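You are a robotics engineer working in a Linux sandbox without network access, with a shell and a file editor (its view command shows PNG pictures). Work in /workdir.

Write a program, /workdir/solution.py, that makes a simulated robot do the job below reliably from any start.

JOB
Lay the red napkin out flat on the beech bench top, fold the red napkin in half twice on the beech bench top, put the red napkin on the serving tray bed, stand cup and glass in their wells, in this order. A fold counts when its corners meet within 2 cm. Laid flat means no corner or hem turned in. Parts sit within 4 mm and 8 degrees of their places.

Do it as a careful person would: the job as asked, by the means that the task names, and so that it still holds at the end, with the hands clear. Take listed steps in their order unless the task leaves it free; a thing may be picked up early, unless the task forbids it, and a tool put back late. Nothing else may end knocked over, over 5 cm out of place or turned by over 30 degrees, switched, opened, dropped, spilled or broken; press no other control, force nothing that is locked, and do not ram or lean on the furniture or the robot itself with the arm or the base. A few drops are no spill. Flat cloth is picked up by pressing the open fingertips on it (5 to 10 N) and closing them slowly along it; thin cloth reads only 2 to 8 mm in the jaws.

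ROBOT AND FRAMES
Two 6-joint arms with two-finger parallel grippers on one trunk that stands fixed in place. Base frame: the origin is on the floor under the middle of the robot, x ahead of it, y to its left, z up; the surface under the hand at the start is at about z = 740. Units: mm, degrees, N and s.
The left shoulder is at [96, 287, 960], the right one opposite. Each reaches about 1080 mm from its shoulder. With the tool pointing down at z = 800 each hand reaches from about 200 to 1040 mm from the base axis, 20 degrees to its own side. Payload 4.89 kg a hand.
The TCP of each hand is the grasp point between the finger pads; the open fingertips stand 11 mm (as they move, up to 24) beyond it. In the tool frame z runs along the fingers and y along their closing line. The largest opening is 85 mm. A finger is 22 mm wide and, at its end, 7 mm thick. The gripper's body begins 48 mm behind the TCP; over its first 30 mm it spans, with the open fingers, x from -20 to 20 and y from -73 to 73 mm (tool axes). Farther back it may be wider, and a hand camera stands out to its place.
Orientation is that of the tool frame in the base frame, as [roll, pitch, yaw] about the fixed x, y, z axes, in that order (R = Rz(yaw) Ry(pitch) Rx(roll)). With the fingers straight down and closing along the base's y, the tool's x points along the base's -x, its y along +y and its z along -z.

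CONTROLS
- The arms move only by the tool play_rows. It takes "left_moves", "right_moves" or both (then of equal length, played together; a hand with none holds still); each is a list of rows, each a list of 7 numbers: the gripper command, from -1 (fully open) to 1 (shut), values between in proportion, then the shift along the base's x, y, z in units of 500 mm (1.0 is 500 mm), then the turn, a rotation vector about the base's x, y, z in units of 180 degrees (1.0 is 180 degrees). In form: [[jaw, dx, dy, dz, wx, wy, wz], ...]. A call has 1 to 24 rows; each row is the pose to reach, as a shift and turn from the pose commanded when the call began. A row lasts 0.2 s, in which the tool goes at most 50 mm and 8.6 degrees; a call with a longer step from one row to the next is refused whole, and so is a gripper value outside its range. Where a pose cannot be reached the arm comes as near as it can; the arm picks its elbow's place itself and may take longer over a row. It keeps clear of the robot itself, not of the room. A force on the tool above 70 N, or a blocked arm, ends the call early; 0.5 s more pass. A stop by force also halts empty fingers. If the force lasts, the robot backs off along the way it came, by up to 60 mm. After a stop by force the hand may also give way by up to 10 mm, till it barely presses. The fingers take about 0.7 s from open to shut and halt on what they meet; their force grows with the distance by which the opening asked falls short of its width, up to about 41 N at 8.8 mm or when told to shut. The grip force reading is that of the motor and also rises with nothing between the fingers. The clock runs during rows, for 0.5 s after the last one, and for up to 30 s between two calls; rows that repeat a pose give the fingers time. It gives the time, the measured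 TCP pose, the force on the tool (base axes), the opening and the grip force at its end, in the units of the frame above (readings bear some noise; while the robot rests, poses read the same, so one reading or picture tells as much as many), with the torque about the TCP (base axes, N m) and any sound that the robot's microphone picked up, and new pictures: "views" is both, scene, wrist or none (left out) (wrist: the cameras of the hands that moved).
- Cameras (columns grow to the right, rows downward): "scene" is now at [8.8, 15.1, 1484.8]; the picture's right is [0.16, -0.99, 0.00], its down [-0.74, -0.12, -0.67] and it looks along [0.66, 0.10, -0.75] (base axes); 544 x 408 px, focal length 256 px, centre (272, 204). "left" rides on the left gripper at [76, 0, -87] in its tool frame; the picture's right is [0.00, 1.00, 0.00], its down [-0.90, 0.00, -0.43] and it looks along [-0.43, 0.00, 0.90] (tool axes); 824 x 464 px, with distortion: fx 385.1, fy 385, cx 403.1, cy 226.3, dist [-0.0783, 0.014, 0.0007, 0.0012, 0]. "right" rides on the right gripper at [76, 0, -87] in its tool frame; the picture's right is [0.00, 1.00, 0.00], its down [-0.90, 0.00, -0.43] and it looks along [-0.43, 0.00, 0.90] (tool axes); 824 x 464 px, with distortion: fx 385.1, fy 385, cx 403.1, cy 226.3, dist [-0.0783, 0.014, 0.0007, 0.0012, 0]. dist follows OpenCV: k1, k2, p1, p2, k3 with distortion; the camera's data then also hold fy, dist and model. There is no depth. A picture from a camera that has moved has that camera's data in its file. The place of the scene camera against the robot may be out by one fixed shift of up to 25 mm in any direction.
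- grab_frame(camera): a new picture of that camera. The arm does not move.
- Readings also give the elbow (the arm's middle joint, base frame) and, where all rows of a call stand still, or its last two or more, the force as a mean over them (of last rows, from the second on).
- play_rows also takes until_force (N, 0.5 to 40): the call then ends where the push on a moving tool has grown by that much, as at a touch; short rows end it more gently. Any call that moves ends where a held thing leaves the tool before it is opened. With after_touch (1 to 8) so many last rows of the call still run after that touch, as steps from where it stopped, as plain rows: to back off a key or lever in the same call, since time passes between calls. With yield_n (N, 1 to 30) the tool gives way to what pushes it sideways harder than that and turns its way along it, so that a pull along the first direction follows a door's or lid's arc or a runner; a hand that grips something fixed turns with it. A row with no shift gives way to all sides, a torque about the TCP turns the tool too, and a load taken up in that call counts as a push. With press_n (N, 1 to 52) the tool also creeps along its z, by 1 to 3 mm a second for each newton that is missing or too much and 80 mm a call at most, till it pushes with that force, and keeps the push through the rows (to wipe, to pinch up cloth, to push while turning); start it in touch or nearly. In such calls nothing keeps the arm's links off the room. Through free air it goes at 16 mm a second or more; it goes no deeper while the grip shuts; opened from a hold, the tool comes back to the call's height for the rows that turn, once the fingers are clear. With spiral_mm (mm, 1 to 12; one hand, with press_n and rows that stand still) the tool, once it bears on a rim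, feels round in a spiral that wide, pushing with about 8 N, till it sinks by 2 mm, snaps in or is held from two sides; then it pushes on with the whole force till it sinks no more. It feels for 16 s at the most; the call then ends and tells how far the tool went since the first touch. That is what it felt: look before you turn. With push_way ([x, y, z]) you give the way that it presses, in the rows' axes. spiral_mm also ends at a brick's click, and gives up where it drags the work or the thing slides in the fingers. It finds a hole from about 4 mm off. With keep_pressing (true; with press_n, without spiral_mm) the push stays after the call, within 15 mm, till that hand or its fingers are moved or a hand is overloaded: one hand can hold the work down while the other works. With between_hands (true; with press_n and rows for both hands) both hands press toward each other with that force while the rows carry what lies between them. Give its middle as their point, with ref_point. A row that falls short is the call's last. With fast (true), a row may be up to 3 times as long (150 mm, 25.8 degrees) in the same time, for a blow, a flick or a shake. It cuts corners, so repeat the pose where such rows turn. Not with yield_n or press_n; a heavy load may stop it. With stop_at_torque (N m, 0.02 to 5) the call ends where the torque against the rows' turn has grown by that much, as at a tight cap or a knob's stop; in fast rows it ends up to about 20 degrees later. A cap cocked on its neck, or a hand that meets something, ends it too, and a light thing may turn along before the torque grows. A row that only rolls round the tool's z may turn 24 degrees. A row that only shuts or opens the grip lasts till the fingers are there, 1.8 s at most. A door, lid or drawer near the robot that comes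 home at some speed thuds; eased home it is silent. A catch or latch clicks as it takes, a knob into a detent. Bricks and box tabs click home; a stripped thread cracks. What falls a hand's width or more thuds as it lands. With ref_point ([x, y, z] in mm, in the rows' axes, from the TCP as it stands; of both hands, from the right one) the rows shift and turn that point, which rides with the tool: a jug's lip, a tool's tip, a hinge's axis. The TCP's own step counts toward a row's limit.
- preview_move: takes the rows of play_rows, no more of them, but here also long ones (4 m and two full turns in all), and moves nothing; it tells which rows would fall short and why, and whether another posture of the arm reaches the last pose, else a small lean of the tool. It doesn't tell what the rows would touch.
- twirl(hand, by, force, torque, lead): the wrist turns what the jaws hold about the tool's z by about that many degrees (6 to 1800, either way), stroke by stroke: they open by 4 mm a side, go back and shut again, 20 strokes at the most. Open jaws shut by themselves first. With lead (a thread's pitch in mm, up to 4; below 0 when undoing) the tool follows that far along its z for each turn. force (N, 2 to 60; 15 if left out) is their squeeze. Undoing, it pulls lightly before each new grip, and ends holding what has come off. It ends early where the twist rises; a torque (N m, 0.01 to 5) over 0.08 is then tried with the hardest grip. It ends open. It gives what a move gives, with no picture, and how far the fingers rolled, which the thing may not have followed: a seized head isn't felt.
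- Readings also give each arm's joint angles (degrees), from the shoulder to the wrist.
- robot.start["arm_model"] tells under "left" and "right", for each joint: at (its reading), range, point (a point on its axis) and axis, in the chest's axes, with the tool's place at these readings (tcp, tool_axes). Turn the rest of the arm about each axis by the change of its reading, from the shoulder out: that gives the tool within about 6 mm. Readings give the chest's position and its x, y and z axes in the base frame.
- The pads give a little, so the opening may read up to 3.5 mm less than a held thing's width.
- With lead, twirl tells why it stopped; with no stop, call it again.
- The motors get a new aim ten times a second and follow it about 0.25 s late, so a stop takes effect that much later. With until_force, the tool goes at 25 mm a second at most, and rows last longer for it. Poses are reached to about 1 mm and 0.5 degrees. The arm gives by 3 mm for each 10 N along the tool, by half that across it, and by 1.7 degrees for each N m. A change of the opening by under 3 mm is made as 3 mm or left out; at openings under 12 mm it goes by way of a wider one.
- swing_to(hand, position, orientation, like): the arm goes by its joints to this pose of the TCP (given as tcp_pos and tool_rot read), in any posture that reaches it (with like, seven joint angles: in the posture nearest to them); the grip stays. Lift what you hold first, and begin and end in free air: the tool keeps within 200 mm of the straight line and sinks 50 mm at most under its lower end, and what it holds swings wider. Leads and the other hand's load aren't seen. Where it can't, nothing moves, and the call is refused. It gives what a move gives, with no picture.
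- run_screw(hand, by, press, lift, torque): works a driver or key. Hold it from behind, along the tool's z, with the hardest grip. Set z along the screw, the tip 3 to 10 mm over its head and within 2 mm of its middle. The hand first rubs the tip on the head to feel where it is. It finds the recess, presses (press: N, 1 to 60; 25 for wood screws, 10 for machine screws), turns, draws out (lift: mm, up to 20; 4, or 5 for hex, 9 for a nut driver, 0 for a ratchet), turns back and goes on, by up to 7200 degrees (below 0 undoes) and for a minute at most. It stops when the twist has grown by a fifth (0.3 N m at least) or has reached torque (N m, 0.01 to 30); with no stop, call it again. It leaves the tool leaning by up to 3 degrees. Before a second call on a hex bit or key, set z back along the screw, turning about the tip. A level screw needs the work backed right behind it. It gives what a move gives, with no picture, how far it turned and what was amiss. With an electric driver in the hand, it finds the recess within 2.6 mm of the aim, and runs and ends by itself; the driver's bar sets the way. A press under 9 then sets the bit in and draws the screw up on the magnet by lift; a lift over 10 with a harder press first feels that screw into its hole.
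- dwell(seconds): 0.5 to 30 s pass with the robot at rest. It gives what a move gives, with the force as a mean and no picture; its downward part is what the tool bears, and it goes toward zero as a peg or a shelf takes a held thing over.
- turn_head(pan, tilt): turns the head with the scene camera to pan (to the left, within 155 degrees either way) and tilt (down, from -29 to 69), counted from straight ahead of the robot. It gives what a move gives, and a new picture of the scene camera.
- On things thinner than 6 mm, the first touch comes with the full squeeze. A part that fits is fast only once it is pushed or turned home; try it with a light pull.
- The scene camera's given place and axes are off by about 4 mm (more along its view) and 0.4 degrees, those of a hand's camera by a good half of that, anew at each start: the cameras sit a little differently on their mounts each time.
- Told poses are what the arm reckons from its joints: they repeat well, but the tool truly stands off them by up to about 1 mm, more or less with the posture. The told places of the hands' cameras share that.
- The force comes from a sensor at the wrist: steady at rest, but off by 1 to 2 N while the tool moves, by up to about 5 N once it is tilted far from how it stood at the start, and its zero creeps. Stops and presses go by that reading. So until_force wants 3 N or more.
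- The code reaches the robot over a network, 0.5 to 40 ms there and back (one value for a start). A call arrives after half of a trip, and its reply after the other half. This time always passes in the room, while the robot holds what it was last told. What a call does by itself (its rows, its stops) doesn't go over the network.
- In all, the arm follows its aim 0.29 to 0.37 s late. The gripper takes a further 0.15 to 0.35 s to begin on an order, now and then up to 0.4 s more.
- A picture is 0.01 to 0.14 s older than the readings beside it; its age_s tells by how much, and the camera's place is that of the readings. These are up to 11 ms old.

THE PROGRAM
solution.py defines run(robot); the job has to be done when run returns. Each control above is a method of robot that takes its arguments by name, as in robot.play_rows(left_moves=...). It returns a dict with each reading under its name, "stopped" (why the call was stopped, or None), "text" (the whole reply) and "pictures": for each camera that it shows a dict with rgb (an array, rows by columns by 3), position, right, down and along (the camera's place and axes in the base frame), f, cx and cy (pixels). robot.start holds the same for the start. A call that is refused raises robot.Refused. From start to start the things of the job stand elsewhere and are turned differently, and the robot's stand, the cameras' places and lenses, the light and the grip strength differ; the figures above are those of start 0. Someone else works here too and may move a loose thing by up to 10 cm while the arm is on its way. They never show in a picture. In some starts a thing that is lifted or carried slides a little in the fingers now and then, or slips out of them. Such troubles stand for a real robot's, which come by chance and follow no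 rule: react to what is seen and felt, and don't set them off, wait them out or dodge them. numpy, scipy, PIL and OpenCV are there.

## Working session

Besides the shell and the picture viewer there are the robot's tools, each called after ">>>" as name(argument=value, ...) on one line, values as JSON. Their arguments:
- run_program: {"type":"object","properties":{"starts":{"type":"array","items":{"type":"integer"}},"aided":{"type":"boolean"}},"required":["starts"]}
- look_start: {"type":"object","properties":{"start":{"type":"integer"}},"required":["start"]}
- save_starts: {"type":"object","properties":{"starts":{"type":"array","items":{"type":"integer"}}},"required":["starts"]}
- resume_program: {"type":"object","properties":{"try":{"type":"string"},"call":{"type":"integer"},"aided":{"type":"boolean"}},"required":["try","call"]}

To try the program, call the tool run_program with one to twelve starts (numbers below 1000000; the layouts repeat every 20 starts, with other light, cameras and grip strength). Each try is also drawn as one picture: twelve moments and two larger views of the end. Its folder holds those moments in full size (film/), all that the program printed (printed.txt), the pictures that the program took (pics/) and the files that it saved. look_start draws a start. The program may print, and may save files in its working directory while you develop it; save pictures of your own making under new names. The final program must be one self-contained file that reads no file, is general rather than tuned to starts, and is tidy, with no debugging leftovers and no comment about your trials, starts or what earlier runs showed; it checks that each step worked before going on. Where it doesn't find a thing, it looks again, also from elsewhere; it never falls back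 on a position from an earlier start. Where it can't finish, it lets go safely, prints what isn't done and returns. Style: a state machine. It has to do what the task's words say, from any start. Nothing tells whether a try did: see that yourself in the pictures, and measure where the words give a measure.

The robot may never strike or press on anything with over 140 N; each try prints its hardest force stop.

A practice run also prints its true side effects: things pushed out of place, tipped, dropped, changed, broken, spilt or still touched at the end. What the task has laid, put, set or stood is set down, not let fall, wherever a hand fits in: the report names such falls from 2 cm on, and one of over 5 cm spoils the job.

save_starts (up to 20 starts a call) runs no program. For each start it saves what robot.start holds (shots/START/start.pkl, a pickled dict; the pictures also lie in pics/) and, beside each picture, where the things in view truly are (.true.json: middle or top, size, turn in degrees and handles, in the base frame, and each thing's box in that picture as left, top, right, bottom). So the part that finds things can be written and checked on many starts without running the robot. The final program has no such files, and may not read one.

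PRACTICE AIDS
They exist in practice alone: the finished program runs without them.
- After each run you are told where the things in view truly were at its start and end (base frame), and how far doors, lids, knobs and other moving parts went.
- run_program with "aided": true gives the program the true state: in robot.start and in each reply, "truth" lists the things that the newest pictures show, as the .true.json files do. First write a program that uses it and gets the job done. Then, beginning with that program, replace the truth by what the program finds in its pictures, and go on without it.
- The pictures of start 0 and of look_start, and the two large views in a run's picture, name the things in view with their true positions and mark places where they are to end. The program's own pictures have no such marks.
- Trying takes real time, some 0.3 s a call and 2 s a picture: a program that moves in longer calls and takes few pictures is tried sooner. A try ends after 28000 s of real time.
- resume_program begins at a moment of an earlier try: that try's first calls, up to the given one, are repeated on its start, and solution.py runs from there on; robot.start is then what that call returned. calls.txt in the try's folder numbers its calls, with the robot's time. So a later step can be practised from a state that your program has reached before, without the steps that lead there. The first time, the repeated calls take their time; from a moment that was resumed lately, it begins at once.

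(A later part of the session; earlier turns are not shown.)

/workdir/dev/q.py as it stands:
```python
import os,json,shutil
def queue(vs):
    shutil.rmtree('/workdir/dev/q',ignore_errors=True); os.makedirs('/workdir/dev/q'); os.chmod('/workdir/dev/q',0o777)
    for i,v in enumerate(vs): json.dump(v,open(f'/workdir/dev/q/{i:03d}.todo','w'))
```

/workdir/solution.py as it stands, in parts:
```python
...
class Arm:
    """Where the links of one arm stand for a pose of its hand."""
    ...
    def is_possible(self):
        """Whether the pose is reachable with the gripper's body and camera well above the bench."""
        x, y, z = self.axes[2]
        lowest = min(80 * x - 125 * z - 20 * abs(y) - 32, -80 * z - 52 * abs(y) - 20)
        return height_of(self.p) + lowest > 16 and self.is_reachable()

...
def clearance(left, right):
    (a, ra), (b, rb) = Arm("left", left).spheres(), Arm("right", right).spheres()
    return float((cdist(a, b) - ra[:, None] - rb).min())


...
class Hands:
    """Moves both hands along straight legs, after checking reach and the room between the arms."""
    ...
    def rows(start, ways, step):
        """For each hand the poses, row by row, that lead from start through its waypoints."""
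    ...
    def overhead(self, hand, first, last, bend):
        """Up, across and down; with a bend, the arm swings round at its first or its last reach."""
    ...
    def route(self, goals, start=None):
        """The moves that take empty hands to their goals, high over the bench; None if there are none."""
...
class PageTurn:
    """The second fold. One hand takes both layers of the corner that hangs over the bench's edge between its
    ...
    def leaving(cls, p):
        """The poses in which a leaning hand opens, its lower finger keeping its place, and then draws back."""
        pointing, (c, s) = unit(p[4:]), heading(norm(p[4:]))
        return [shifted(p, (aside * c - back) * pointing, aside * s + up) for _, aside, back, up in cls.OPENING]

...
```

```bash
cd /workdir; cat src/b_vision.py
```

```text
# ------------------------------------------------------------------ pictures and maps

# Mixtures of the logarithms of red, green and blue; all but the first ignore the light's strength.
GREY, TAN, WARM, ORANGE, RED = np.float32([[0.3, 0.4, 0.3], [1, -1, 0], [1, 0, -1], [0, 1, -1], [1, -2, 1]])


class Grid:
    """A level raster over the bench; rows run along x and columns along y."""

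    def __init__(self, low, high, cell):
        self.low, self.cell = np.asarray(low, float), cell
        self.shape = tuple(np.ceil((np.asarray(high) - self.low) / cell).astype(int))

    @classmethod
    def around(cls, xy, half, cell):
        return cls(np.asarray(xy[:2]) - half, np.asarray(xy[:2]) + half, cell)

    def xy(self, index):
        return self.low + np.asarray(index, float) * self.cell

    def points(self):
        return self.xy(np.moveaxis(np.indices(self.shape), 0, -1))

    def sample(self, image, xy, outside=0.0):
        index = np.moveaxis((np.asarray(xy) - self.low) / self.cell, -1, 0)
        return ndimage.map_coordinates(image, index.reshape(2, -1), np.float32, order=1,
                                       cval=outside).reshape(index.shape[1:])

    def blur(self, image, mm):
        return cv2.GaussianBlur(image.astype(np.float32), (0, 0), mm / self.cell)

    def spread(self, image, mask, mm):
        """The local mean of the image over the mask, carried on to where the mask is not."""
        shrink = max(1.0, mm / self.cell / 3)
        small = [cv2.resize(np.float32(part), None, fx=1 / shrink, fy=1 / shrink, interpolation=cv2.INTER_AREA)
                 for part in (image * mask, mask)]
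        total, share = [ndimage.gaussian_filter(part, mm / self.cell / shrink) + 1e-3 * part.mean()
                        for part in small]
        return cv2.resize(total / (share + 1e-12), self.shape[::-1])

    def peak(self, image):
        return self.xy(np.unravel_index(np.argmax(image), self.shape))

    def morph(self, mask, operation, mm):
        size = 2 * max(1, round(mm / self.cell)) + 1
        disc = cv2.getStructuringElement(cv2.MORPH_ELLIPSE, (size, size))
        return cv2.morphologyEx(mask.astype(np.uint8), operation, disc) > 0

    def depth(self, mask, border=True):
        """How far each cell of the mask lies from what is not in it."""
        padded = np.pad(mask, 1, constant_values=not border).astype(np.uint8)
        return cv2.distanceTransform(padded, cv2.DIST_L2, 5)[1:-1, 1:-1] * self.cell

    def outline(self, mask):
        contours = cv2.findContours(mask.astype(np.uint8), cv2.RETR_EXTERNAL, cv2.CHAIN_APPROX_NONE)[0]
        return self.xy(max(contours, key=cv2.contourArea)[:, 0, ::-1])

    def area(self, mask):
        return float(mask.sum() * self.cell ** 2)


class Picture:
    """A hand camera's picture, with the parts that show the robot itself marked as hidden."""

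    def __init__(self, data, mounting=np.zeros(4)):
        self.rgb = np.asarray(data["rgb"], np.float32)
        self.axes = np.array([data["right"], data["down"], data["along"]], float)
        self.origin = data["position"] + mounting[:2] @ self.axes[:2]
        self.axes = cv2.Rodrigues(np.array([mounting[3], -mounting[2], 0.0]))[0] @ self.axes
        self.focus = np.array([data["f"], data.get("fy", data["f"])])
        self.centre = np.array([data["cx"], data["cy"]], float)
        self.lens = data.get("dist", [0.0] * 5)
        self.clear = np.ones(self.rgb.shape[:2], np.uint8)

    def project(self, points):
        seen = (points - self.origin) @ self.axes.T
        x, y = np.moveaxis(np.clip(seen[..., :2] / np.maximum(seen[..., 2:], 1.0), -1.6, 1.6), -1, 0)
        k1, k2, p1, p2, k3 = self.lens
        r2 = x * x + y * y
        gain = 1 + r2 * (k1 + r2 * (k2 + r2 * k3))
        bent = np.stack([x * gain + 2 * p1 * x * y + p2 * (r2 + 2 * x * x),
                         y * gain + p1 * (r2 + 2 * y * y) + 2 * p2 * x * y], -1)
        return bent * self.focus + self.centre

    def hide_fingers(self, gap):
        height, width = self.clear.shape
        inner, top = 1.75 * gap - 14, 258 + 0.2 * gap
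        for side in (-1, 1):
            shape = [(inner, top), (inner + 65, top), (inner + 140, top + 75), (inner + 340, height),
                     (inner, height)]
            cv2.fillPoly(self.clear, [np.int32([(self.centre[0] + side * u, v) for u, v in shape])], 0)

    def hide_arm(self, arm):
        for centre, radius in zip(*arm.spheres()):
            distance = (centre - self.origin) @ self.axes[2]
            if distance > 0.6 * norm(centre - self.origin):
                size = self.focus[0] * (radius + 12) * norm(centre - self.origin) / distance ** 2
                cv2.circle(self.clear, tuple(self.project(centre).astype(int).tolist()), int(size), 0, -1)

    def on_plane(self, xy, height):
        """The colours at these points of a level plane, and a weight that is 0 where they are unseen."""
        points = np.dstack([xy, np.full(xy.shape[:2], BENCH_Z + height)])
        pixels = self.project(points).astype(np.float32)
        colours = cv2.remap(self.rgb, pixels, None, cv2.INTER_LINEAR, borderMode=cv2.BORDER_REPLICATE)
        room = cv2.distanceTransform(np.pad(self.clear, 1), cv2.DIST_L2, 3)[1:-1, 1:-1]
        room = np.clip(cv2.remap(room, pixels, None, cv2.INTER_LINEAR) - 2, 0, 30) / 30
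        return colours, room * (300 / np.linalg.norm(points - self.origin, axis=-1)) ** 3


class Map:
    """Pictures laid onto one level plane, as logarithms of their colours."""

    def __init__(self, pictures, grid, height):
        views = [picture.on_plane(grid.points(), height) for picture in pictures]
        self.views = [(np.log(colours + 6), weight ** 3) for colours, weight in views if weight.any()]
        self.total = sum((weight for _, weight in self.views), np.zeros(grid.shape))
        self.grid, self.seen = grid, self.total > 0

    def blend(self, feature):
        """A feature, worked out for each picture alone and averaged in favour of the nearest."""
        parts = (feature(logs, weight > 0) * weight for logs, weight in self.views)
        return sum(parts, np.zeros(self.grid.shape)) / np.where(self.seen, self.total, 1.0)

    def mix(self, amounts):
        return self.blend(lambda logs, seen: logs @ amounts)

    def contrast(self, mm):
        """Brightness against that of the surroundings."""
        return self.blend(lambda logs, seen: logs @ GREY - self.grid.spread(logs @ GREY, seen, mm))

    def dark_lines(self):
        size = 2 * round(4 / self.grid.cell) + 1
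        return self.blend(lambda logs, seen: ndimage.black_tophat(logs @ GREY, size))


# ------------------------------------------------------------------ bench, tray, cup and glass

class Bench:
    """The bench top: the rectangle ahead of the robot over which the tan colour lasts."""

    def __init__(self, pictures):
        grid = Grid((160, -760), (1320, 1100), 4.0)
        view = Map(pictures, grid, 0.0)
        xs, ys = grid.points()[:, 0, 0], grid.points()[0, :, 1]
        tan = view.mix(TAN) * (view.mix(RED) < 0.25)

        def ends(places, band, inside):
            middle = np.searchsorted(places, inside)
            for way in (-1, 1):
                part = band[middle::way]
                drop = np.argmax(np.r_[np.median(part[:-5] - part[5:], axis=1) > 0.07, True])
                yield places[middle] + way * grid.cell * (drop + 3.5)

        near, far = ends(xs, (tan + 0.25 * view.mix(GREY))[:, (ys > -280) & (ys < 680)], 740)
        right, left = ends(ys, tan[(xs > near + 20) & (xs < near + 600)].T, 100)
        self.low, self.high = np.array([near, right]), np.array([far, left])
        if np.any(self.high - self.low < (500, 900)):
            raise Setback("the bench top was not made out")

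    def depth(self, xy):
        return np.minimum(xy - self.low, self.high - xy).min(-1)

    def grid(self, cell):
        return Grid(self.low, self.high, cell)


class Tray:
    """The serving tray; its first axis points from the bed to the wells."""
    HALF, HEIGHT, FLOOR, BED = np.array([165.0, 125.0]), 14.0, 6.0, (-42.0, 0.0)
    BED_HALF, LABELS = 115.0, ((84.0, 58.0), (84.0, -58.0))

    def __init__(self, centre, yaw):
        self.centre, self.yaw = np.array(centre, float), yaw
        self.axes = np.array([heading(yaw), heading(yaw + 90)])

    def at(self, local):
        return self.centre + np.asarray(local) @ self.axes

    def distance(self, xy):
        beyond = np.abs((xy - self.centre) @ self.axes.T) - self.HALF
        return np.linalg.norm(np.maximum(beyond, 0), axis=-1) + np.minimum(beyond.max(-1), 0)

    @classmethod
    def find(cls, pictures, bench):
        """Fits a rectangle that is darker inside along all its border, with lettering at one end."""
        grid = bench.grid(4.0)
        view = Map(pictures, grid, cls.HEIGHT)
        slopes = np.float32([view.blend(lambda logs, seen: np.gradient(logs @ GREY, axis=k)) for k in (0, 1)])
        slopes /= np.hypot(np.hypot(*slopes), 0.1)
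        lettering = grid.blur(np.clip(view.contrast(5), 0, 0.4), 8)
        stencil, guesses = Grid.around((0, 0), 222, 4.0).points() + 2, []
        for yaw in range(0, 180, 2):
            distance = cls((0, 0), yaw).distance(stencil)
            border = np.exp(-(distance / 5) ** 2)
            score = sum(cv2.filter2D(slope, -1, np.float32(normal * border / border.sum() / grid.cell),
                                     borderType=cv2.BORDER_CONSTANT)
                        for slope, normal in zip(slopes, np.gradient(distance)))
            for tray in (cls(grid.peak(score), yaw), cls(grid.peak(score), yaw + 180)):
                guesses.append((score.max() + 2 * grid.sample(lettering, tray.at(cls.LABELS)).min(), tray))
        score, tray = max(guesses, key=lambda guess: guess[0])
        log('  tray score', round(score, 2), max(g[0] for g in guesses if abs(wrap(g[1].yaw - tray.yaw)) > 20).round(2))  #dev
        if score < 0.3:
            raise Setback("the tray was not found")
        return tray


def trace_circle(grid, image, radius, near, within, gain=None, strict=True):
    """The centre of the circle along which the image, or the given function of its outward slope,
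    is greatest; None if too little of it is round."""
    rays = heading(np.arange(0, 360, 5.0)).T
    radii = radius + np.arange(-4, 4.1, 0.25)

    def response(centres, radii):
        points = centres[..., None, None, :] + rays[:, None] * radii[:, None]
        if gain is None:
            return grid.sample(image, points)
        outward = rays[:, None] * 0.75
        return gain(grid.sample(image, points + outward) - grid.sample(image, points - outward))

    centres = Grid.around(near, within, 1.0).points().reshape(-1, 2)
    scores = np.sqrt(np.maximum(response(centres, np.array([radius])), 0)).mean((1, 2))
    centre = centres[np.argmax(scores)]
    found = radii[np.argmax(response(centre, radii), axis=1)]
    terms = np.c_[rays, np.ones(len(rays))]
    fit = optimize.least_squares(lambda q: terms @ q - found, [0, 0, radius], loss="cauchy", f_scale=0.4)
    log('  circle', radius, fit.x.round(2), 'round', np.mean(np.abs(fit.fun) < 0.9).round(2))  #dev
    if np.mean(np.abs(fit.fun) < 0.9) > (0.55 if strict else 0.35) and abs(fit.x[2] - radius) < (2 if strict else 4):
        return centre + fit.x[:2]
    return None


class Vessel:
    """The cup or the glass: its rim, its well in the tray and where it was seen last."""

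    def __init__(self, name, radius, height, well, well_radius):
        self.name, self.radius, self.height = name, radius, height
        self.well, self.well_radius = well, well_radius
        self.xy, self.handle, self.floor = None, None, 0.0
        self.parked = self.served = False

    def trace_well(self, picture, near):
        grid = Grid.around(near, 65, 0.5)
        grey = grid.blur(Map([picture], grid, Tray.HEIGHT).mix(GREY), 0.5)
        return trace_circle(grid, grey, self.well_radius, near, 28, lambda slope: slope)


class Cup(Vessel):
    def __init__(self):
        super().__init__("cup", 28.0, 55.0, (119.0, 58.0), 19.2)

    def search(self, pictures, grid, allowed):
        orange = grid.blur(np.minimum(Map(pictures, grid, 0.8 * self.height).mix(ORANGE), 1.0), 16)
        orange = (orange - np.median(orange)) * allowed
        return grid.peak(orange) if orange.max() > 0.15 else None

    def trace(self, picture, near, strict=True):
        grid = Grid.around(near, 80, 0.5)
        view = Map([picture], grid, self.floor + self.height)
        tints = [grid.blur(view.mix(amounts), 0.5) for amounts in (TAN, ORANGE)]
        orange = np.minimum(np.hypot(*[tint - np.median(tint[view.seen]) for tint in tints]), 0.35)
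        centre = trace_circle(grid, orange, self.radius, near, 27, lambda slope: -slope, strict)
        if strict and centre is not None:
            angles = np.arange(0, 360, 3.0)
            spokes = centre + heading(angles).T[:, None] * np.arange(32, 44)[:, None]
            self.handle = angles[np.argmax(grid.sample(orange, spokes).mean(1))]
        return centre


class Glass(Vessel):
    def __init__(self):
        super().__init__("glass", 24.3, 76.0, (119.0, -58.0), 23.5)

    def search(self, pictures, grid, allowed):
        """A dark ring that is dark in each of its eighths."""
        lines = grid.blur(np.minimum(Map(pictures, grid, self.height).dark_lines(), 0.5), 1.5)
        stencil = Grid.around((0, 0), 20.5 * grid.cell, grid.cell).points() + grid.cell / 2
        ring = np.abs(np.linalg.norm(stencil, axis=-1) - self.radius) < 1.5
        eighth = np.floor(np.arctan2(stencil[..., 1], stencil[..., 0]) * 4 / np.pi) % 8
        arcs = [np.float32(ring & (eighth == k)) for k in range(8)]
        score = np.sort([cv2.filter2D(lines, -1, arc / arc.sum()) for arc in arcs], axis=0)[1] * allowed
        log('  glass score', score.max().round(3), (score * (np.linalg.norm(grid.points() - grid.peak(score), axis=-1) > 60)).max().round(3))  #dev
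        return grid.peak(score) if score.max() > 0.07 else None

    def trace(self, picture, near, strict=True):
        grid = Grid.around(near, 65, 0.5)
        lines = grid.blur(Map([picture], grid, self.floor + self.height).dark_lines(), 0.7)
        return trace_circle(grid, lines, self.radius, near, 27, strict=strict)


# ------------------------------------------------------------------ the napkin

class Cloth:
    """The napkin's outline: what is red, with the white stripes that adjoin it."""

    def __init__(self, pictures, bench, grid, height=2.0):
        self.grid = grid
        view = Map(pictures, grid, height)
        self.on_bench = bench.depth(grid.points()) > 3
        self.seen = view.seen & self.on_bench
        self.red = view.mix(RED) > 0.45
        mask = grid.morph(view.blend(self.likeness) > 0.5, cv2.MORPH_CLOSE, 2) & self.seen
        mask = grid.morph(ndimage.binary_fill_holes(mask), cv2.MORPH_OPEN, 1)
        labels, count = ndimage.label(mask)
        reds = ndimage.sum(self.red, labels, range(1, count + 1))
        if not count or reds.max() * grid.cell ** 2 < 1500:
            raise Setback("the napkin is not in view")
        self.mask = labels == 1 + np.argmax(reds)
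        self.area, self.outline = grid.area(self.mask), grid.outline(self.mask)
        self.centre = grid.points()[self.mask].mean(0)

    def likeness(self, logs, seen):
        """0 on the ground and 1 on the cloth."""
        grid, seen = self.grid, seen & self.on_bench
        red = grid.morph((logs @ RED > 0.45) & seen, cv2.MORPH_OPEN, 3)
        if not red.any():
            return np.zeros(grid.shape)
        away = grid.depth(~red, border=False)
        ground = seen & (away > 18)
        ground &= ~grid.morph(logs @ ORANGE > np.median(logs[ground] @ ORANGE) + 0.25, cv2.MORPH_DILATE, 5)
        base = grid.spread(logs @ RED, ground, 25)
        reddish = (logs @ RED - base) / np.maximum(grid.spread(logs @ RED, red, 15) - base, 0.5)
        pale = (grid.spread(logs @ WARM, ground, 25) - logs @ WARM) / 0.36
        bright = (logs[..., 2] - grid.spread(logs[..., 2], red, 15)) / 0.8
        on_dark = grid.spread(logs[..., 1], ground, 25) < grid.spread(logs[..., 1], red, 15) + 0.35
        white = np.where(on_dark, bright - 0.15, np.minimum(pale, bright))
        return (np.clip(1.25 * reddish - 0.125, 0, 1) + np.clip(1.25 * white - 0.125, 0, 1)) * (away < 20)

    def unseen_edge(self):
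        """The points of the outline beyond which the napkin may go on out of view."""
        blind = self.grid.morph(self.on_bench & ~self.seen, cv2.MORPH_DILATE, 5)
        return self.outline[self.grid.sample(np.float32(blind), self.outline, outside=1.0) > 0.5]

    def outward(self, xy, radius=40.0):
        """The direction in which the cloth ends at this point of its outline."""
        points = self.grid.points()[self.mask]
        return unit(xy - points[np.linalg.norm(points - xy, axis=1) < radius].mean(0))

    def border(self, xy, inward):
        """Where the line through xy in this direction first meets the cloth, as the mean over a finger's width."""
        line = xy + np.arange(-250, 250, 0.5)[:, None] * inward
        lines = line + np.arange(-10, 11, 2.5)[:, None, None] * left_of(inward)
        inside = self.grid.sample(np.float32(self.mask), lines) > 0.5
        firsts = inside.argmax(1)[inside.any(1)]
        return line[int(np.median(firsts))] if len(firsts) else xy

    def corner(self, near, first, second):
        """The corner near this point from which the cloth spreads in these two directions."""
        side = self.border(near + 45 * first, second)
        end = self.border(side + 25 * second, first)
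        return end + second * ((self.border(end + 22 * first, second) - end) @ second)

    def flap(self):
        """The tips to either side of the outline's deepest notch, the nearer one first; None without a notch."""
        hull = cv2.convexHull(np.float32(self.outline))
        depths = [cv2.pointPolygonTest(hull, point.tolist(), True) for point in self.outline]
        notch, tips = self.outline[np.argmax(depths)], cv2.approxPolyDP(hull, 9, True)[:, 0].astype(float)
        ends = min(zip(tips, np.roll(tips, 1, 0)), key=lambda e: abs((notch - e[0]) @ left_of(unit(e[1] - e[0]))))
        return sorted(ends, key=lambda tip: norm(tip - notch)) if max(depths) > 15 else None

    def has_moved_in(self, picture):
        """Whether this picture's red matches the napkin's clearly better some way off than in place."""
        view = Map([picture], self.grid, 2.0)
        seen = view.seen & self.on_bench
        now = np.float32(np.where(view.mix(RED) > 0.45, 1, -1) * seen)
        reach = int(110 / self.grid.cell)
        before = np.pad(np.float32(np.where(self.red & self.mask, 1, -1)), reach, constant_values=-1)
        agreement = cv2.matchTemplate(before, now, cv2.TM_CCORR) * self.grid.cell ** 2 / 2
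        near = int(6 / self.grid.cell)
        in_place = agreement[reach - near:reach + near + 1, reach - near:reach + near + 1].max()
        log('  gain', round(agreement.max() - in_place), 'wrong', round(self.grid.area(seen) / 2 - in_place))  #dev
        return agreement.max() - in_place > 1500


class Quad:
    """An outline taken as four sides; side k runs anticlockwise from corner k to the next."""

    def __init__(self, cloth):
        outline = cloth.outline
        if cv2.contourArea(np.float32(outline), oriented=True) < 0:
            outline = outline[::-1]
        yaw = cv2.minAreaRect(np.float32(outline))[2]
        ends = [np.argmax(outline @ heading(yaw + 45 + 90 * k)) for k in range(4)]
        self.tips = outline[ends]
        self.edges = [outline[(a + np.arange((b - a) % len(outline) + 1)) % len(outline)]
                      for a, b in zip(ends, np.roll(ends, -1))]
        self.corners = np.array([self.meeting(k) for k in range(4)])
        self.bluntness = cdist(self.corners, outline).min(1)
        self.sides = np.linalg.norm(np.roll(self.corners, -1, 0) - self.corners, axis=1)
        self.diagonals = np.linalg.norm(self.corners[:2] - self.corners[2:], axis=1)
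        middles = [edge[len(edge) // 7:len(edge) - len(edge) // 7] for edge in self.edges]
        self.dents = np.array([((edge - self.corners[k]) @ left_of(self.along(k))).max()
                               for k, edge in enumerate(middles)])
        self.area, self.centre = cloth.area, self.corners.mean(0)

    def meeting(self, k):
        """Where the sides would meet if they ran on straight to this corner."""
        normals, offsets = [], []
        for edge in (self.edges[k - 1], self.edges[k]):
            distance = np.linalg.norm(edge - self.tips[k], axis=1)
            points = edge[(distance > 12) & (distance < 70)]
            if len(points) < 10:
                return self.tips[k]
            line = cv2.fitLine(np.float32(points), cv2.DIST_FAIR, 0, 0.01, 0.01).ravel()
            normals.append(left_of(line[:2]))
            offsets.append(normals[-1] @ line[2:])
        return np.linalg.solve(normals, offsets) if abs(np.linalg.det(normals)) > 0.4 else self.tips[k]

    def corner(self, k):
        return self.corners[k % 4]

    def along(self, k):
        return unit(self.corner(k + 1) - self.corner(k))

    def on_side(self, k, share=0.5):
        """The outline's point across from this share of the way along a side."""
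        aim = self.corner(k) + share * (self.corner(k + 1) - self.corner(k))
        edge, inward = self.edges[k % 4] - aim, left_of(self.along(k))
        near = np.argsort(np.abs(edge @ self.along(k)))[:15]
        return aim + inward * np.median(edge[near] @ inward)
```

```bash
cd /workdir; ls; ls runs | tail -3; cat dev/ed.py; cat dev/fb.py; cat dev/st.py; d=$(ls -d runs/103*); ls $d | head -30
```

```text
__pycache__
build.sh
dev
pics
runs
shots
solution.py
src
src_bak1
src_bak2
src_bak3
src_bak4
src_bak5
start0
103_start2011
103_start2013
103_start2016
import os
os.chdir('/workdir/src')
def sub(f,a,b):
    s=open(f).read(); assert s.count(a)==1,(f,a,s.count(a)); open(f,'w').write(s.replace(a,b))
def cut(f,a,b,new):
    s=open(f).read(); i=s.index(a); j=s.index(b,i) if b else len(s); open(f,'w').write(s[:i]+new+s[j:])
# fb.py run [starts]: corner errors per stage in the strip's own axes (u along, v across, z), relative to L1
import sys,glob,re,numpy as np
from scipy.spatial.distance import pdist
run=sys.argv[1]; TAGS=__import__('os').environ.get('TAGS','down,freed,FOLD2,towgrip,released,SERVED').split(',')
def U(v): return v/np.linalg.norm(v)
for d in sorted(glob.glob(f'/workdir/runs/{run}_start*'),key=lambda d:int(d.split('start')[1])):
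    s=d.split('start')[1]
    if len(sys.argv)>2 and s not in sys.argv[2:]: continue
    L=None; quad=None; tow=None
    for l in open(d+'/log.txt'):
        w=l.split()
        if w[0]=='variant': print('---',s,{k:v for k,v in eval(l[8:]).items() if k not in('limit','setbacks','stop','recall','layout','mount','vessels','at')})
        if w[0]=='SETBACK': print('   !',l[8:90].strip())
        if l.startswith('tow '): tow=float(w[-1])
        if l.startswith('pre-turn'): pre=float(w[-1]); ax=ax@np.array([[np.cos(np.radians(pre)),np.sin(np.radians(pre))],[-np.sin(np.radians(pre)),np.cos(np.radians(pre))]])
        if not l.startswith('T ') or '[[' not in l: continue
        oc=np.array(eval(l[l.index('[['):l.index(']]')+2]),float); tag=w[1]
        if tag=='flat': flat=oc; L=None; first=None; print('  flat t',w[3],'sides',np.linalg.norm(oc[:,:2]-np.roll(oc[:,:2],-1,0),axis=1).round(),'diag',round(np.linalg.norm(oc[0]-oc[2])-np.linalg.norm(oc[1]-oc[3])),'z',oc[:,2]-740,end=' ')
        if tag=='FOLD1':
            f1=oc
            if first is None:
                first=oc; D=np.linalg.norm(oc[:,None]-oc,axis=-1)+999*np.eye(4); mate=D.argmin(1)
                top=[0,1] if mate[0]==3 else [0,3]
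                if (oc[top,1]-oc[mate[top],1]).sum()>0: top=list(mate[top])
                print('F1 top-bottom',[(oc[t]-oc[mate[t]]).astype(int).tolist() for t in sorted(top,key=lambda t:oc[t,1])])
        if tag=='corner':
            near,far=sorted(top,key=lambda t:f1[t,0]); L=[mate[far],far,near,mate[near]]
            al=U((f1[far]+f1[mate[far]]-f1[near]-f1[mate[near]])[:2]); ac=np.array([-al[1],al[0]]); ac*=np.sign(ac[0]); ax=np.array([al,ac]); turned=False
        if tag=='towed':
            c,sn=np.cos(np.radians(tow)),np.sin(np.radians(tow)); ax=ax@np.array([[c,sn],[-sn,c]])
        if tag in TAGS and L is not None:
            o=oc[L[0]]; f=lambda k:'(%3.0f,%3.0f,%3.0f)'%(*(ax@(oc[L[k]]-o)[:2]),oc[L[k],2]-o[2])
            print(f'   {tag:9} z{o[2]-740:3.0f}',f(1),f(2),f(3),'max %.0f xy %.0f'%(pdist(oc).max(),pdist(oc[:,:2]).max()))
from q import queue
S5=dict(layout=[[382,-346],[1170,850],[686.6,371.6,264]],line=[[609.1,-16.7],[431.1,-16.3]])
def Q(base,*vs): queue([{**base,**v} for v in vs])
S5['mount']=[[-1.9,0.8,0.2,0.3],[0.1,-1.0,0.0,0.1]]
S5['spine']=[[615,151],[618,-205]]
G5=dict(layout=S5['layout'],mount=S5['mount'],vessels=[[442.4,463.9],[442.5,613.7]],at=[587,-22],limit=600,setbacks=2)
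runs/103_start2000:
calls.txt
film
film.png
log.txt
pics
printed.txt
solution.py

runs/103_start2001:
calls.txt
film
film.png
log.txt
pics
printed.txt
solution.py

runs/103_start2002:
calls.txt
film
film.png
log.txt
pics
printed.txt
solution.py

runs/103_start2003:
calls.txt
film
```

```bash
cd /workdir; grep -n -A14 "^pinned" runs/103_start2005/log.txt | cut -c1-330; tail -12 runs/103_start2005/calls.txt | cut -c1-250; cat dev/fq.py; cat dev/tv.py
```

```text
86:pinned t 266.2 | l [667.8, -30.4, 746.1, 111.7, -12.2, -23.0] F[-0.2, 0.0, 2.9] gap 0.0 ff 32.0 | r [665.5, -66.4, 753.6, -43.1, 28.5, 30.4] F[-1.0, -2.0, -0.1] gap 2.0 ff 43.2
87-T freed t 268.7 [[660, -100, 743], [653, -102, 746], [662, -108, 741], [649, -100, 742]] open 0.26 top 764.0 pairs [ 6.   7.9 15.3]
88-T brushed t 272.8 [[664, -106, 742], [657, -105, 742], [662, -108, 741], [649, -100, 741]] open 0.26 top 764.0 pairs [ 3.   5.9 16.2]
89-== check_second_fold 275.7
90-SETBACK the napkin is not in view
91-== recover 279.5
92-== survey 282.4
93-  tray score 0.77 0.65
94-layout [ 386. -350.] [1174.  838.] [686. 362.] 264 [446. 580.] [446. 430.] [631.4  11.7] [596. -40.]
95-== prepare 293.5
96-== clear_workplace 293.5
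97-== look_at_napkin 293.5
98-== check_second_fold 293.5
99-fold2 sides [185.1 169.5 179.9 178.5] share 0.254 blunt [4.1 2.5 4.5 3.9] dents [0.2 3.3 8.  4. ] corners [[606.0, 132.0], [513.0, -28.0], [661.0, -111.0], [759.0, 40.0]]
100-T FOLD2 t 298.8 [[662, -107, 742], [657, -106, 742], [661, -109, 741], [648, -101, 741]] open 0.26 top 764.0 pairs [ 2.4  5.1 15.3]
173 322.1 s play_rows
174 327.1 s play_rows
175 327.2 s grab_frame
176 329.0 s play_rows
177 330.1 s play_rows
178 331.8 s play_rows
179 331.8 s grab_frame
180 333.9 s play_rows
181 333.9 s grab_frame
182 334.1 s grab_frame
183 335.3 s play_rows
184 340.0 s play_rows
# fq.py run: what inspect measured and decided, beside the truth
import sys,glob,re,numpy as np
for d in sorted(glob.glob(f'/workdir/runs/{sys.argv[1]}_start*')):
    L=open(d+'/log.txt').read().split('\n'); print('--',d.split('start')[1])
    for i,l in enumerate(L):
        if l.startswith('quad share'):
            sh=float(l.split()[2]); v=[np.array(x.split(),float) for x in re.findall(r'\[([-\d. ]+)\]',l)[:4]]
            nx=next(x for x in L[i:]+['== end 0'] if x.startswith('== ')).split()
            s=''
            if L[i+1].startswith('T '):
                t=L[i+1]; oc=np.array(eval(t[t.index('[['):t.index(']]')+2]),float); s=f"| true {np.linalg.norm(oc[:,:2]-np.roll(oc[:,:2],-1,0),axis=1).round().astype(int)} z {(oc[:,2]-740).astype(int)} top {float(t.split('top')[1].split()[0])-740:.0f}"
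            if sh>0.9: print(f"{float(nx[2]):4.0f} {sh:.3f} s{v[0].round().astype(int)} b{v[2].round().astype(int)} d{v[3].max():.0f} {nx[1][:6]}",s)
            else: print(f"{float(nx[2]):4.0f} {sh:.2f} {nx[1]}")
# tv.py run tag[,tag] start[:idx] ... -> top-down views at logged moments (works for resumed runs too)
from sn import *
def timed(d):
    ts=[float(l.split()[1]) for l in open(d+'/calls.txt') if 'grab_frame' in l]; fs=sorted(glob.glob(d+'/pics/*.png'))
    return list(zip(ts[::-1],fs[::-1]))[::-1]
run,tags=sys.argv[1:3]; ims=[]; half=float(os.environ.get('HALF',140)); px=int(os.environ.get('PX',380))
for a in sys.argv[3:]:
  for tag in tags.split(','):
    s,idx=(a.split(':')+['0'])[:2]; d=f'/workdir/runs/{run}_start{s}'; M=moments(d,tag)
    if not M: ims.append(np.zeros((px,px,3),np.uint8)); continue
    t0,t1,oc=M[int(idx)]
    P=[loadpic(f) for t,f in timed(d) if t0<t<=t1+0.05 and 'scene' not in f]
    c=(oc[:,:2].min(0)+oc[:,:2].max(0))/2; z=9. if tag=='SERVED' else 3.
    g=Grid.around(c,330,3.); m=Map(P,g,z); r=g.morph((m.mix(RED)>0.45)&m.seen,cv2.MORPH_CLOSE,8); lab,n=ndimage.label(r); c=g.points()[lab==1+np.argmax(ndimage.sum(r,lab,range(1,n+1)))].mean(0) if n else c
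    g=Grid.around(c,half,2*half/px); im=colour(P[-1:] if os.environ.get('LAST') else P,g,z)
    for q in oc: cv2.circle(im,tuple(((q[:2]-g.low)/g.cell)[::-1].astype(int).tolist()),2,(255,0,0),-1)
    im=np.ascontiguousarray(im[::-1,::-1][:px,:px]); cv2.putText(im,f'{s}:{tag[-2:]} {cdist(oc,oc).max():.0f}',(3,15),0,0.55,(0,255,0),2); ims.append(im)
n=int(os.environ.get('COLS',4))
while len(ims)%n: ims.append(ims[0]*0)
cv2.imwrite('m.png',np.vstack([np.hstack(ims[i:i+n]) for i in range(0,len(ims),n)]))
```

```bash
cd /workdir/dev; cat > t21.py <<'E'
import sys; sys.path.insert(0,'/workdir')
from solution import *
Arm.walls=np.array([1174.,838.])
L=np.array([655,-92,800,111.7,-12.2,-23.0]); R=PageTurn.leaving(np.array([665.5,-66.4,753.6,-43.1,28.5,30.4]))[-1]
st={'left':L,'right':R}
print(clearance(L,R))
H=Hands.__new__(Hands); H.holding={'left':None,'right':None}
for goals in ({'left':Hands.REST['left']},{'right':Hands.REST['right']},Hands.REST):
    r=H.route(goals,st); print(list(goals), None if r is None else [list(m) for m in r])
for bend in (None,0,1):
  w=H.overhead('left',L,Hands.REST['left'],bend); rows=Hands.rows(st,{'left':w},45.)
  print(bend,[(int(Arm('left',p).is_possible()),int(Arm('left',p).roll),int(clearance(p,R))) for p in rows['left']])
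E
python3 t21.py; grep -n "grab_frame" ../runs/103_start2005/calls.txt | sed -n '28,45p'; sed -n '140,156p' ../runs/103_start2005/calls.txt
```

```text
-9.192537583587615
['left'] [['right'], ['left']]
['right'] [['right']]
['left', 'right'] [['right'], ['left']]
None [(1, 133, -11), (1, 133, -3), (1, 125, 23), (1, 118, 55), (1, 110, 82), (1, 103, 105), (1, 95, 121), (1, 87, 143), (1, 80, 165), (1, 72, 189), (1, 63, 216), (1, 55, 246), (1, 46, 278), (1, 38, 312), (1, 29, 341), (1, 19, 368), (1, 10, 397), (1, 0, 426), (1, -9, 427), (1, -19, 417), (1, -30, 406), (1, -30, 406)]
0 [(1, 133, -11), (1, 133, -3), (1, 126, 35), (1, 119, 76), (1, 113, 119), (1, 106, 154), (1, 100, 189), (1, 93, 225), (1, 87, 262), (1, 80, 301), (1, 74, 340), (1, 68, 379), (1, 62, 419), (1, 56, 458), (1, 50, 489), (1, 44, 497), (1, 38, 500), (1, 33, 504), (1, 27, 524), (1, 21, 506), (1, 15, 487), (1, 9, 471), (1, 3, 457), (1, -2, 444), (1, -9, 433), (1, -16, 423), (1, -22, 415), (1, -30, 406), (1, -30, 406)]
1 [(1, 133, -11), (1, 133, -3), (1, 126, 22), (1, 120, 38), (1, 114, 54), (1, 107, 71), (1, 101, 89), (1, 94, 115), (1, 87, 149), (1, 80, 187), (1, 73, 220), (1, 65, 254), (1, 55, 278), (1, 45, 302), (1, 35, 327), (1, 25, 353), (1, 15, 379), (1, 6, 406), (1, -3, 434), (1, -12, 425), (1, -21, 414), (1, -30, 406), (1, -30, 406)]
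82:82 166.8 s grab_frame
84:84 168.8 s grab_frame
86:86 173.0 s grab_frame
87:87 173.1 s grab_frame
88:88 173.3 s grab_frame
90:90 178.2 s grab_frame
93:93 188.4 s grab_frame
95:95 191.9 s grab_frame
101:101 204.1 s grab_frame
103:103 206.0 s grab_frame
104:104 206.1 s grab_frame
106:106 210.4 s grab_frame
112:112 222.0 s grab_frame
114:114 224.0 s grab_frame
115:115 224.1 s grab_frame
117:117 227.8 s grab_frame
120:120 233.8 s grab_frame
122:122 236.3 s grab_frame
140 266.2 s grab_frame
141 268.7 s play_rows
142 268.7 s grab_frame
143 268.7 s grab_frame
144 272.8 s play_rows
145 272.8 s grab_frame
146 274.7 s play_rows
147 275.7 s play_rows
148 279.5 s play_rows
149 279.5 s grab_frame
150 281.4 s play_rows
151 282.4 s play_rows
152 286.7 s play_rows
153 291.6 s play_rows
154 291.6 s grab_frame
155 291.7 s grab_frame
156 293.5 s play_rows
```

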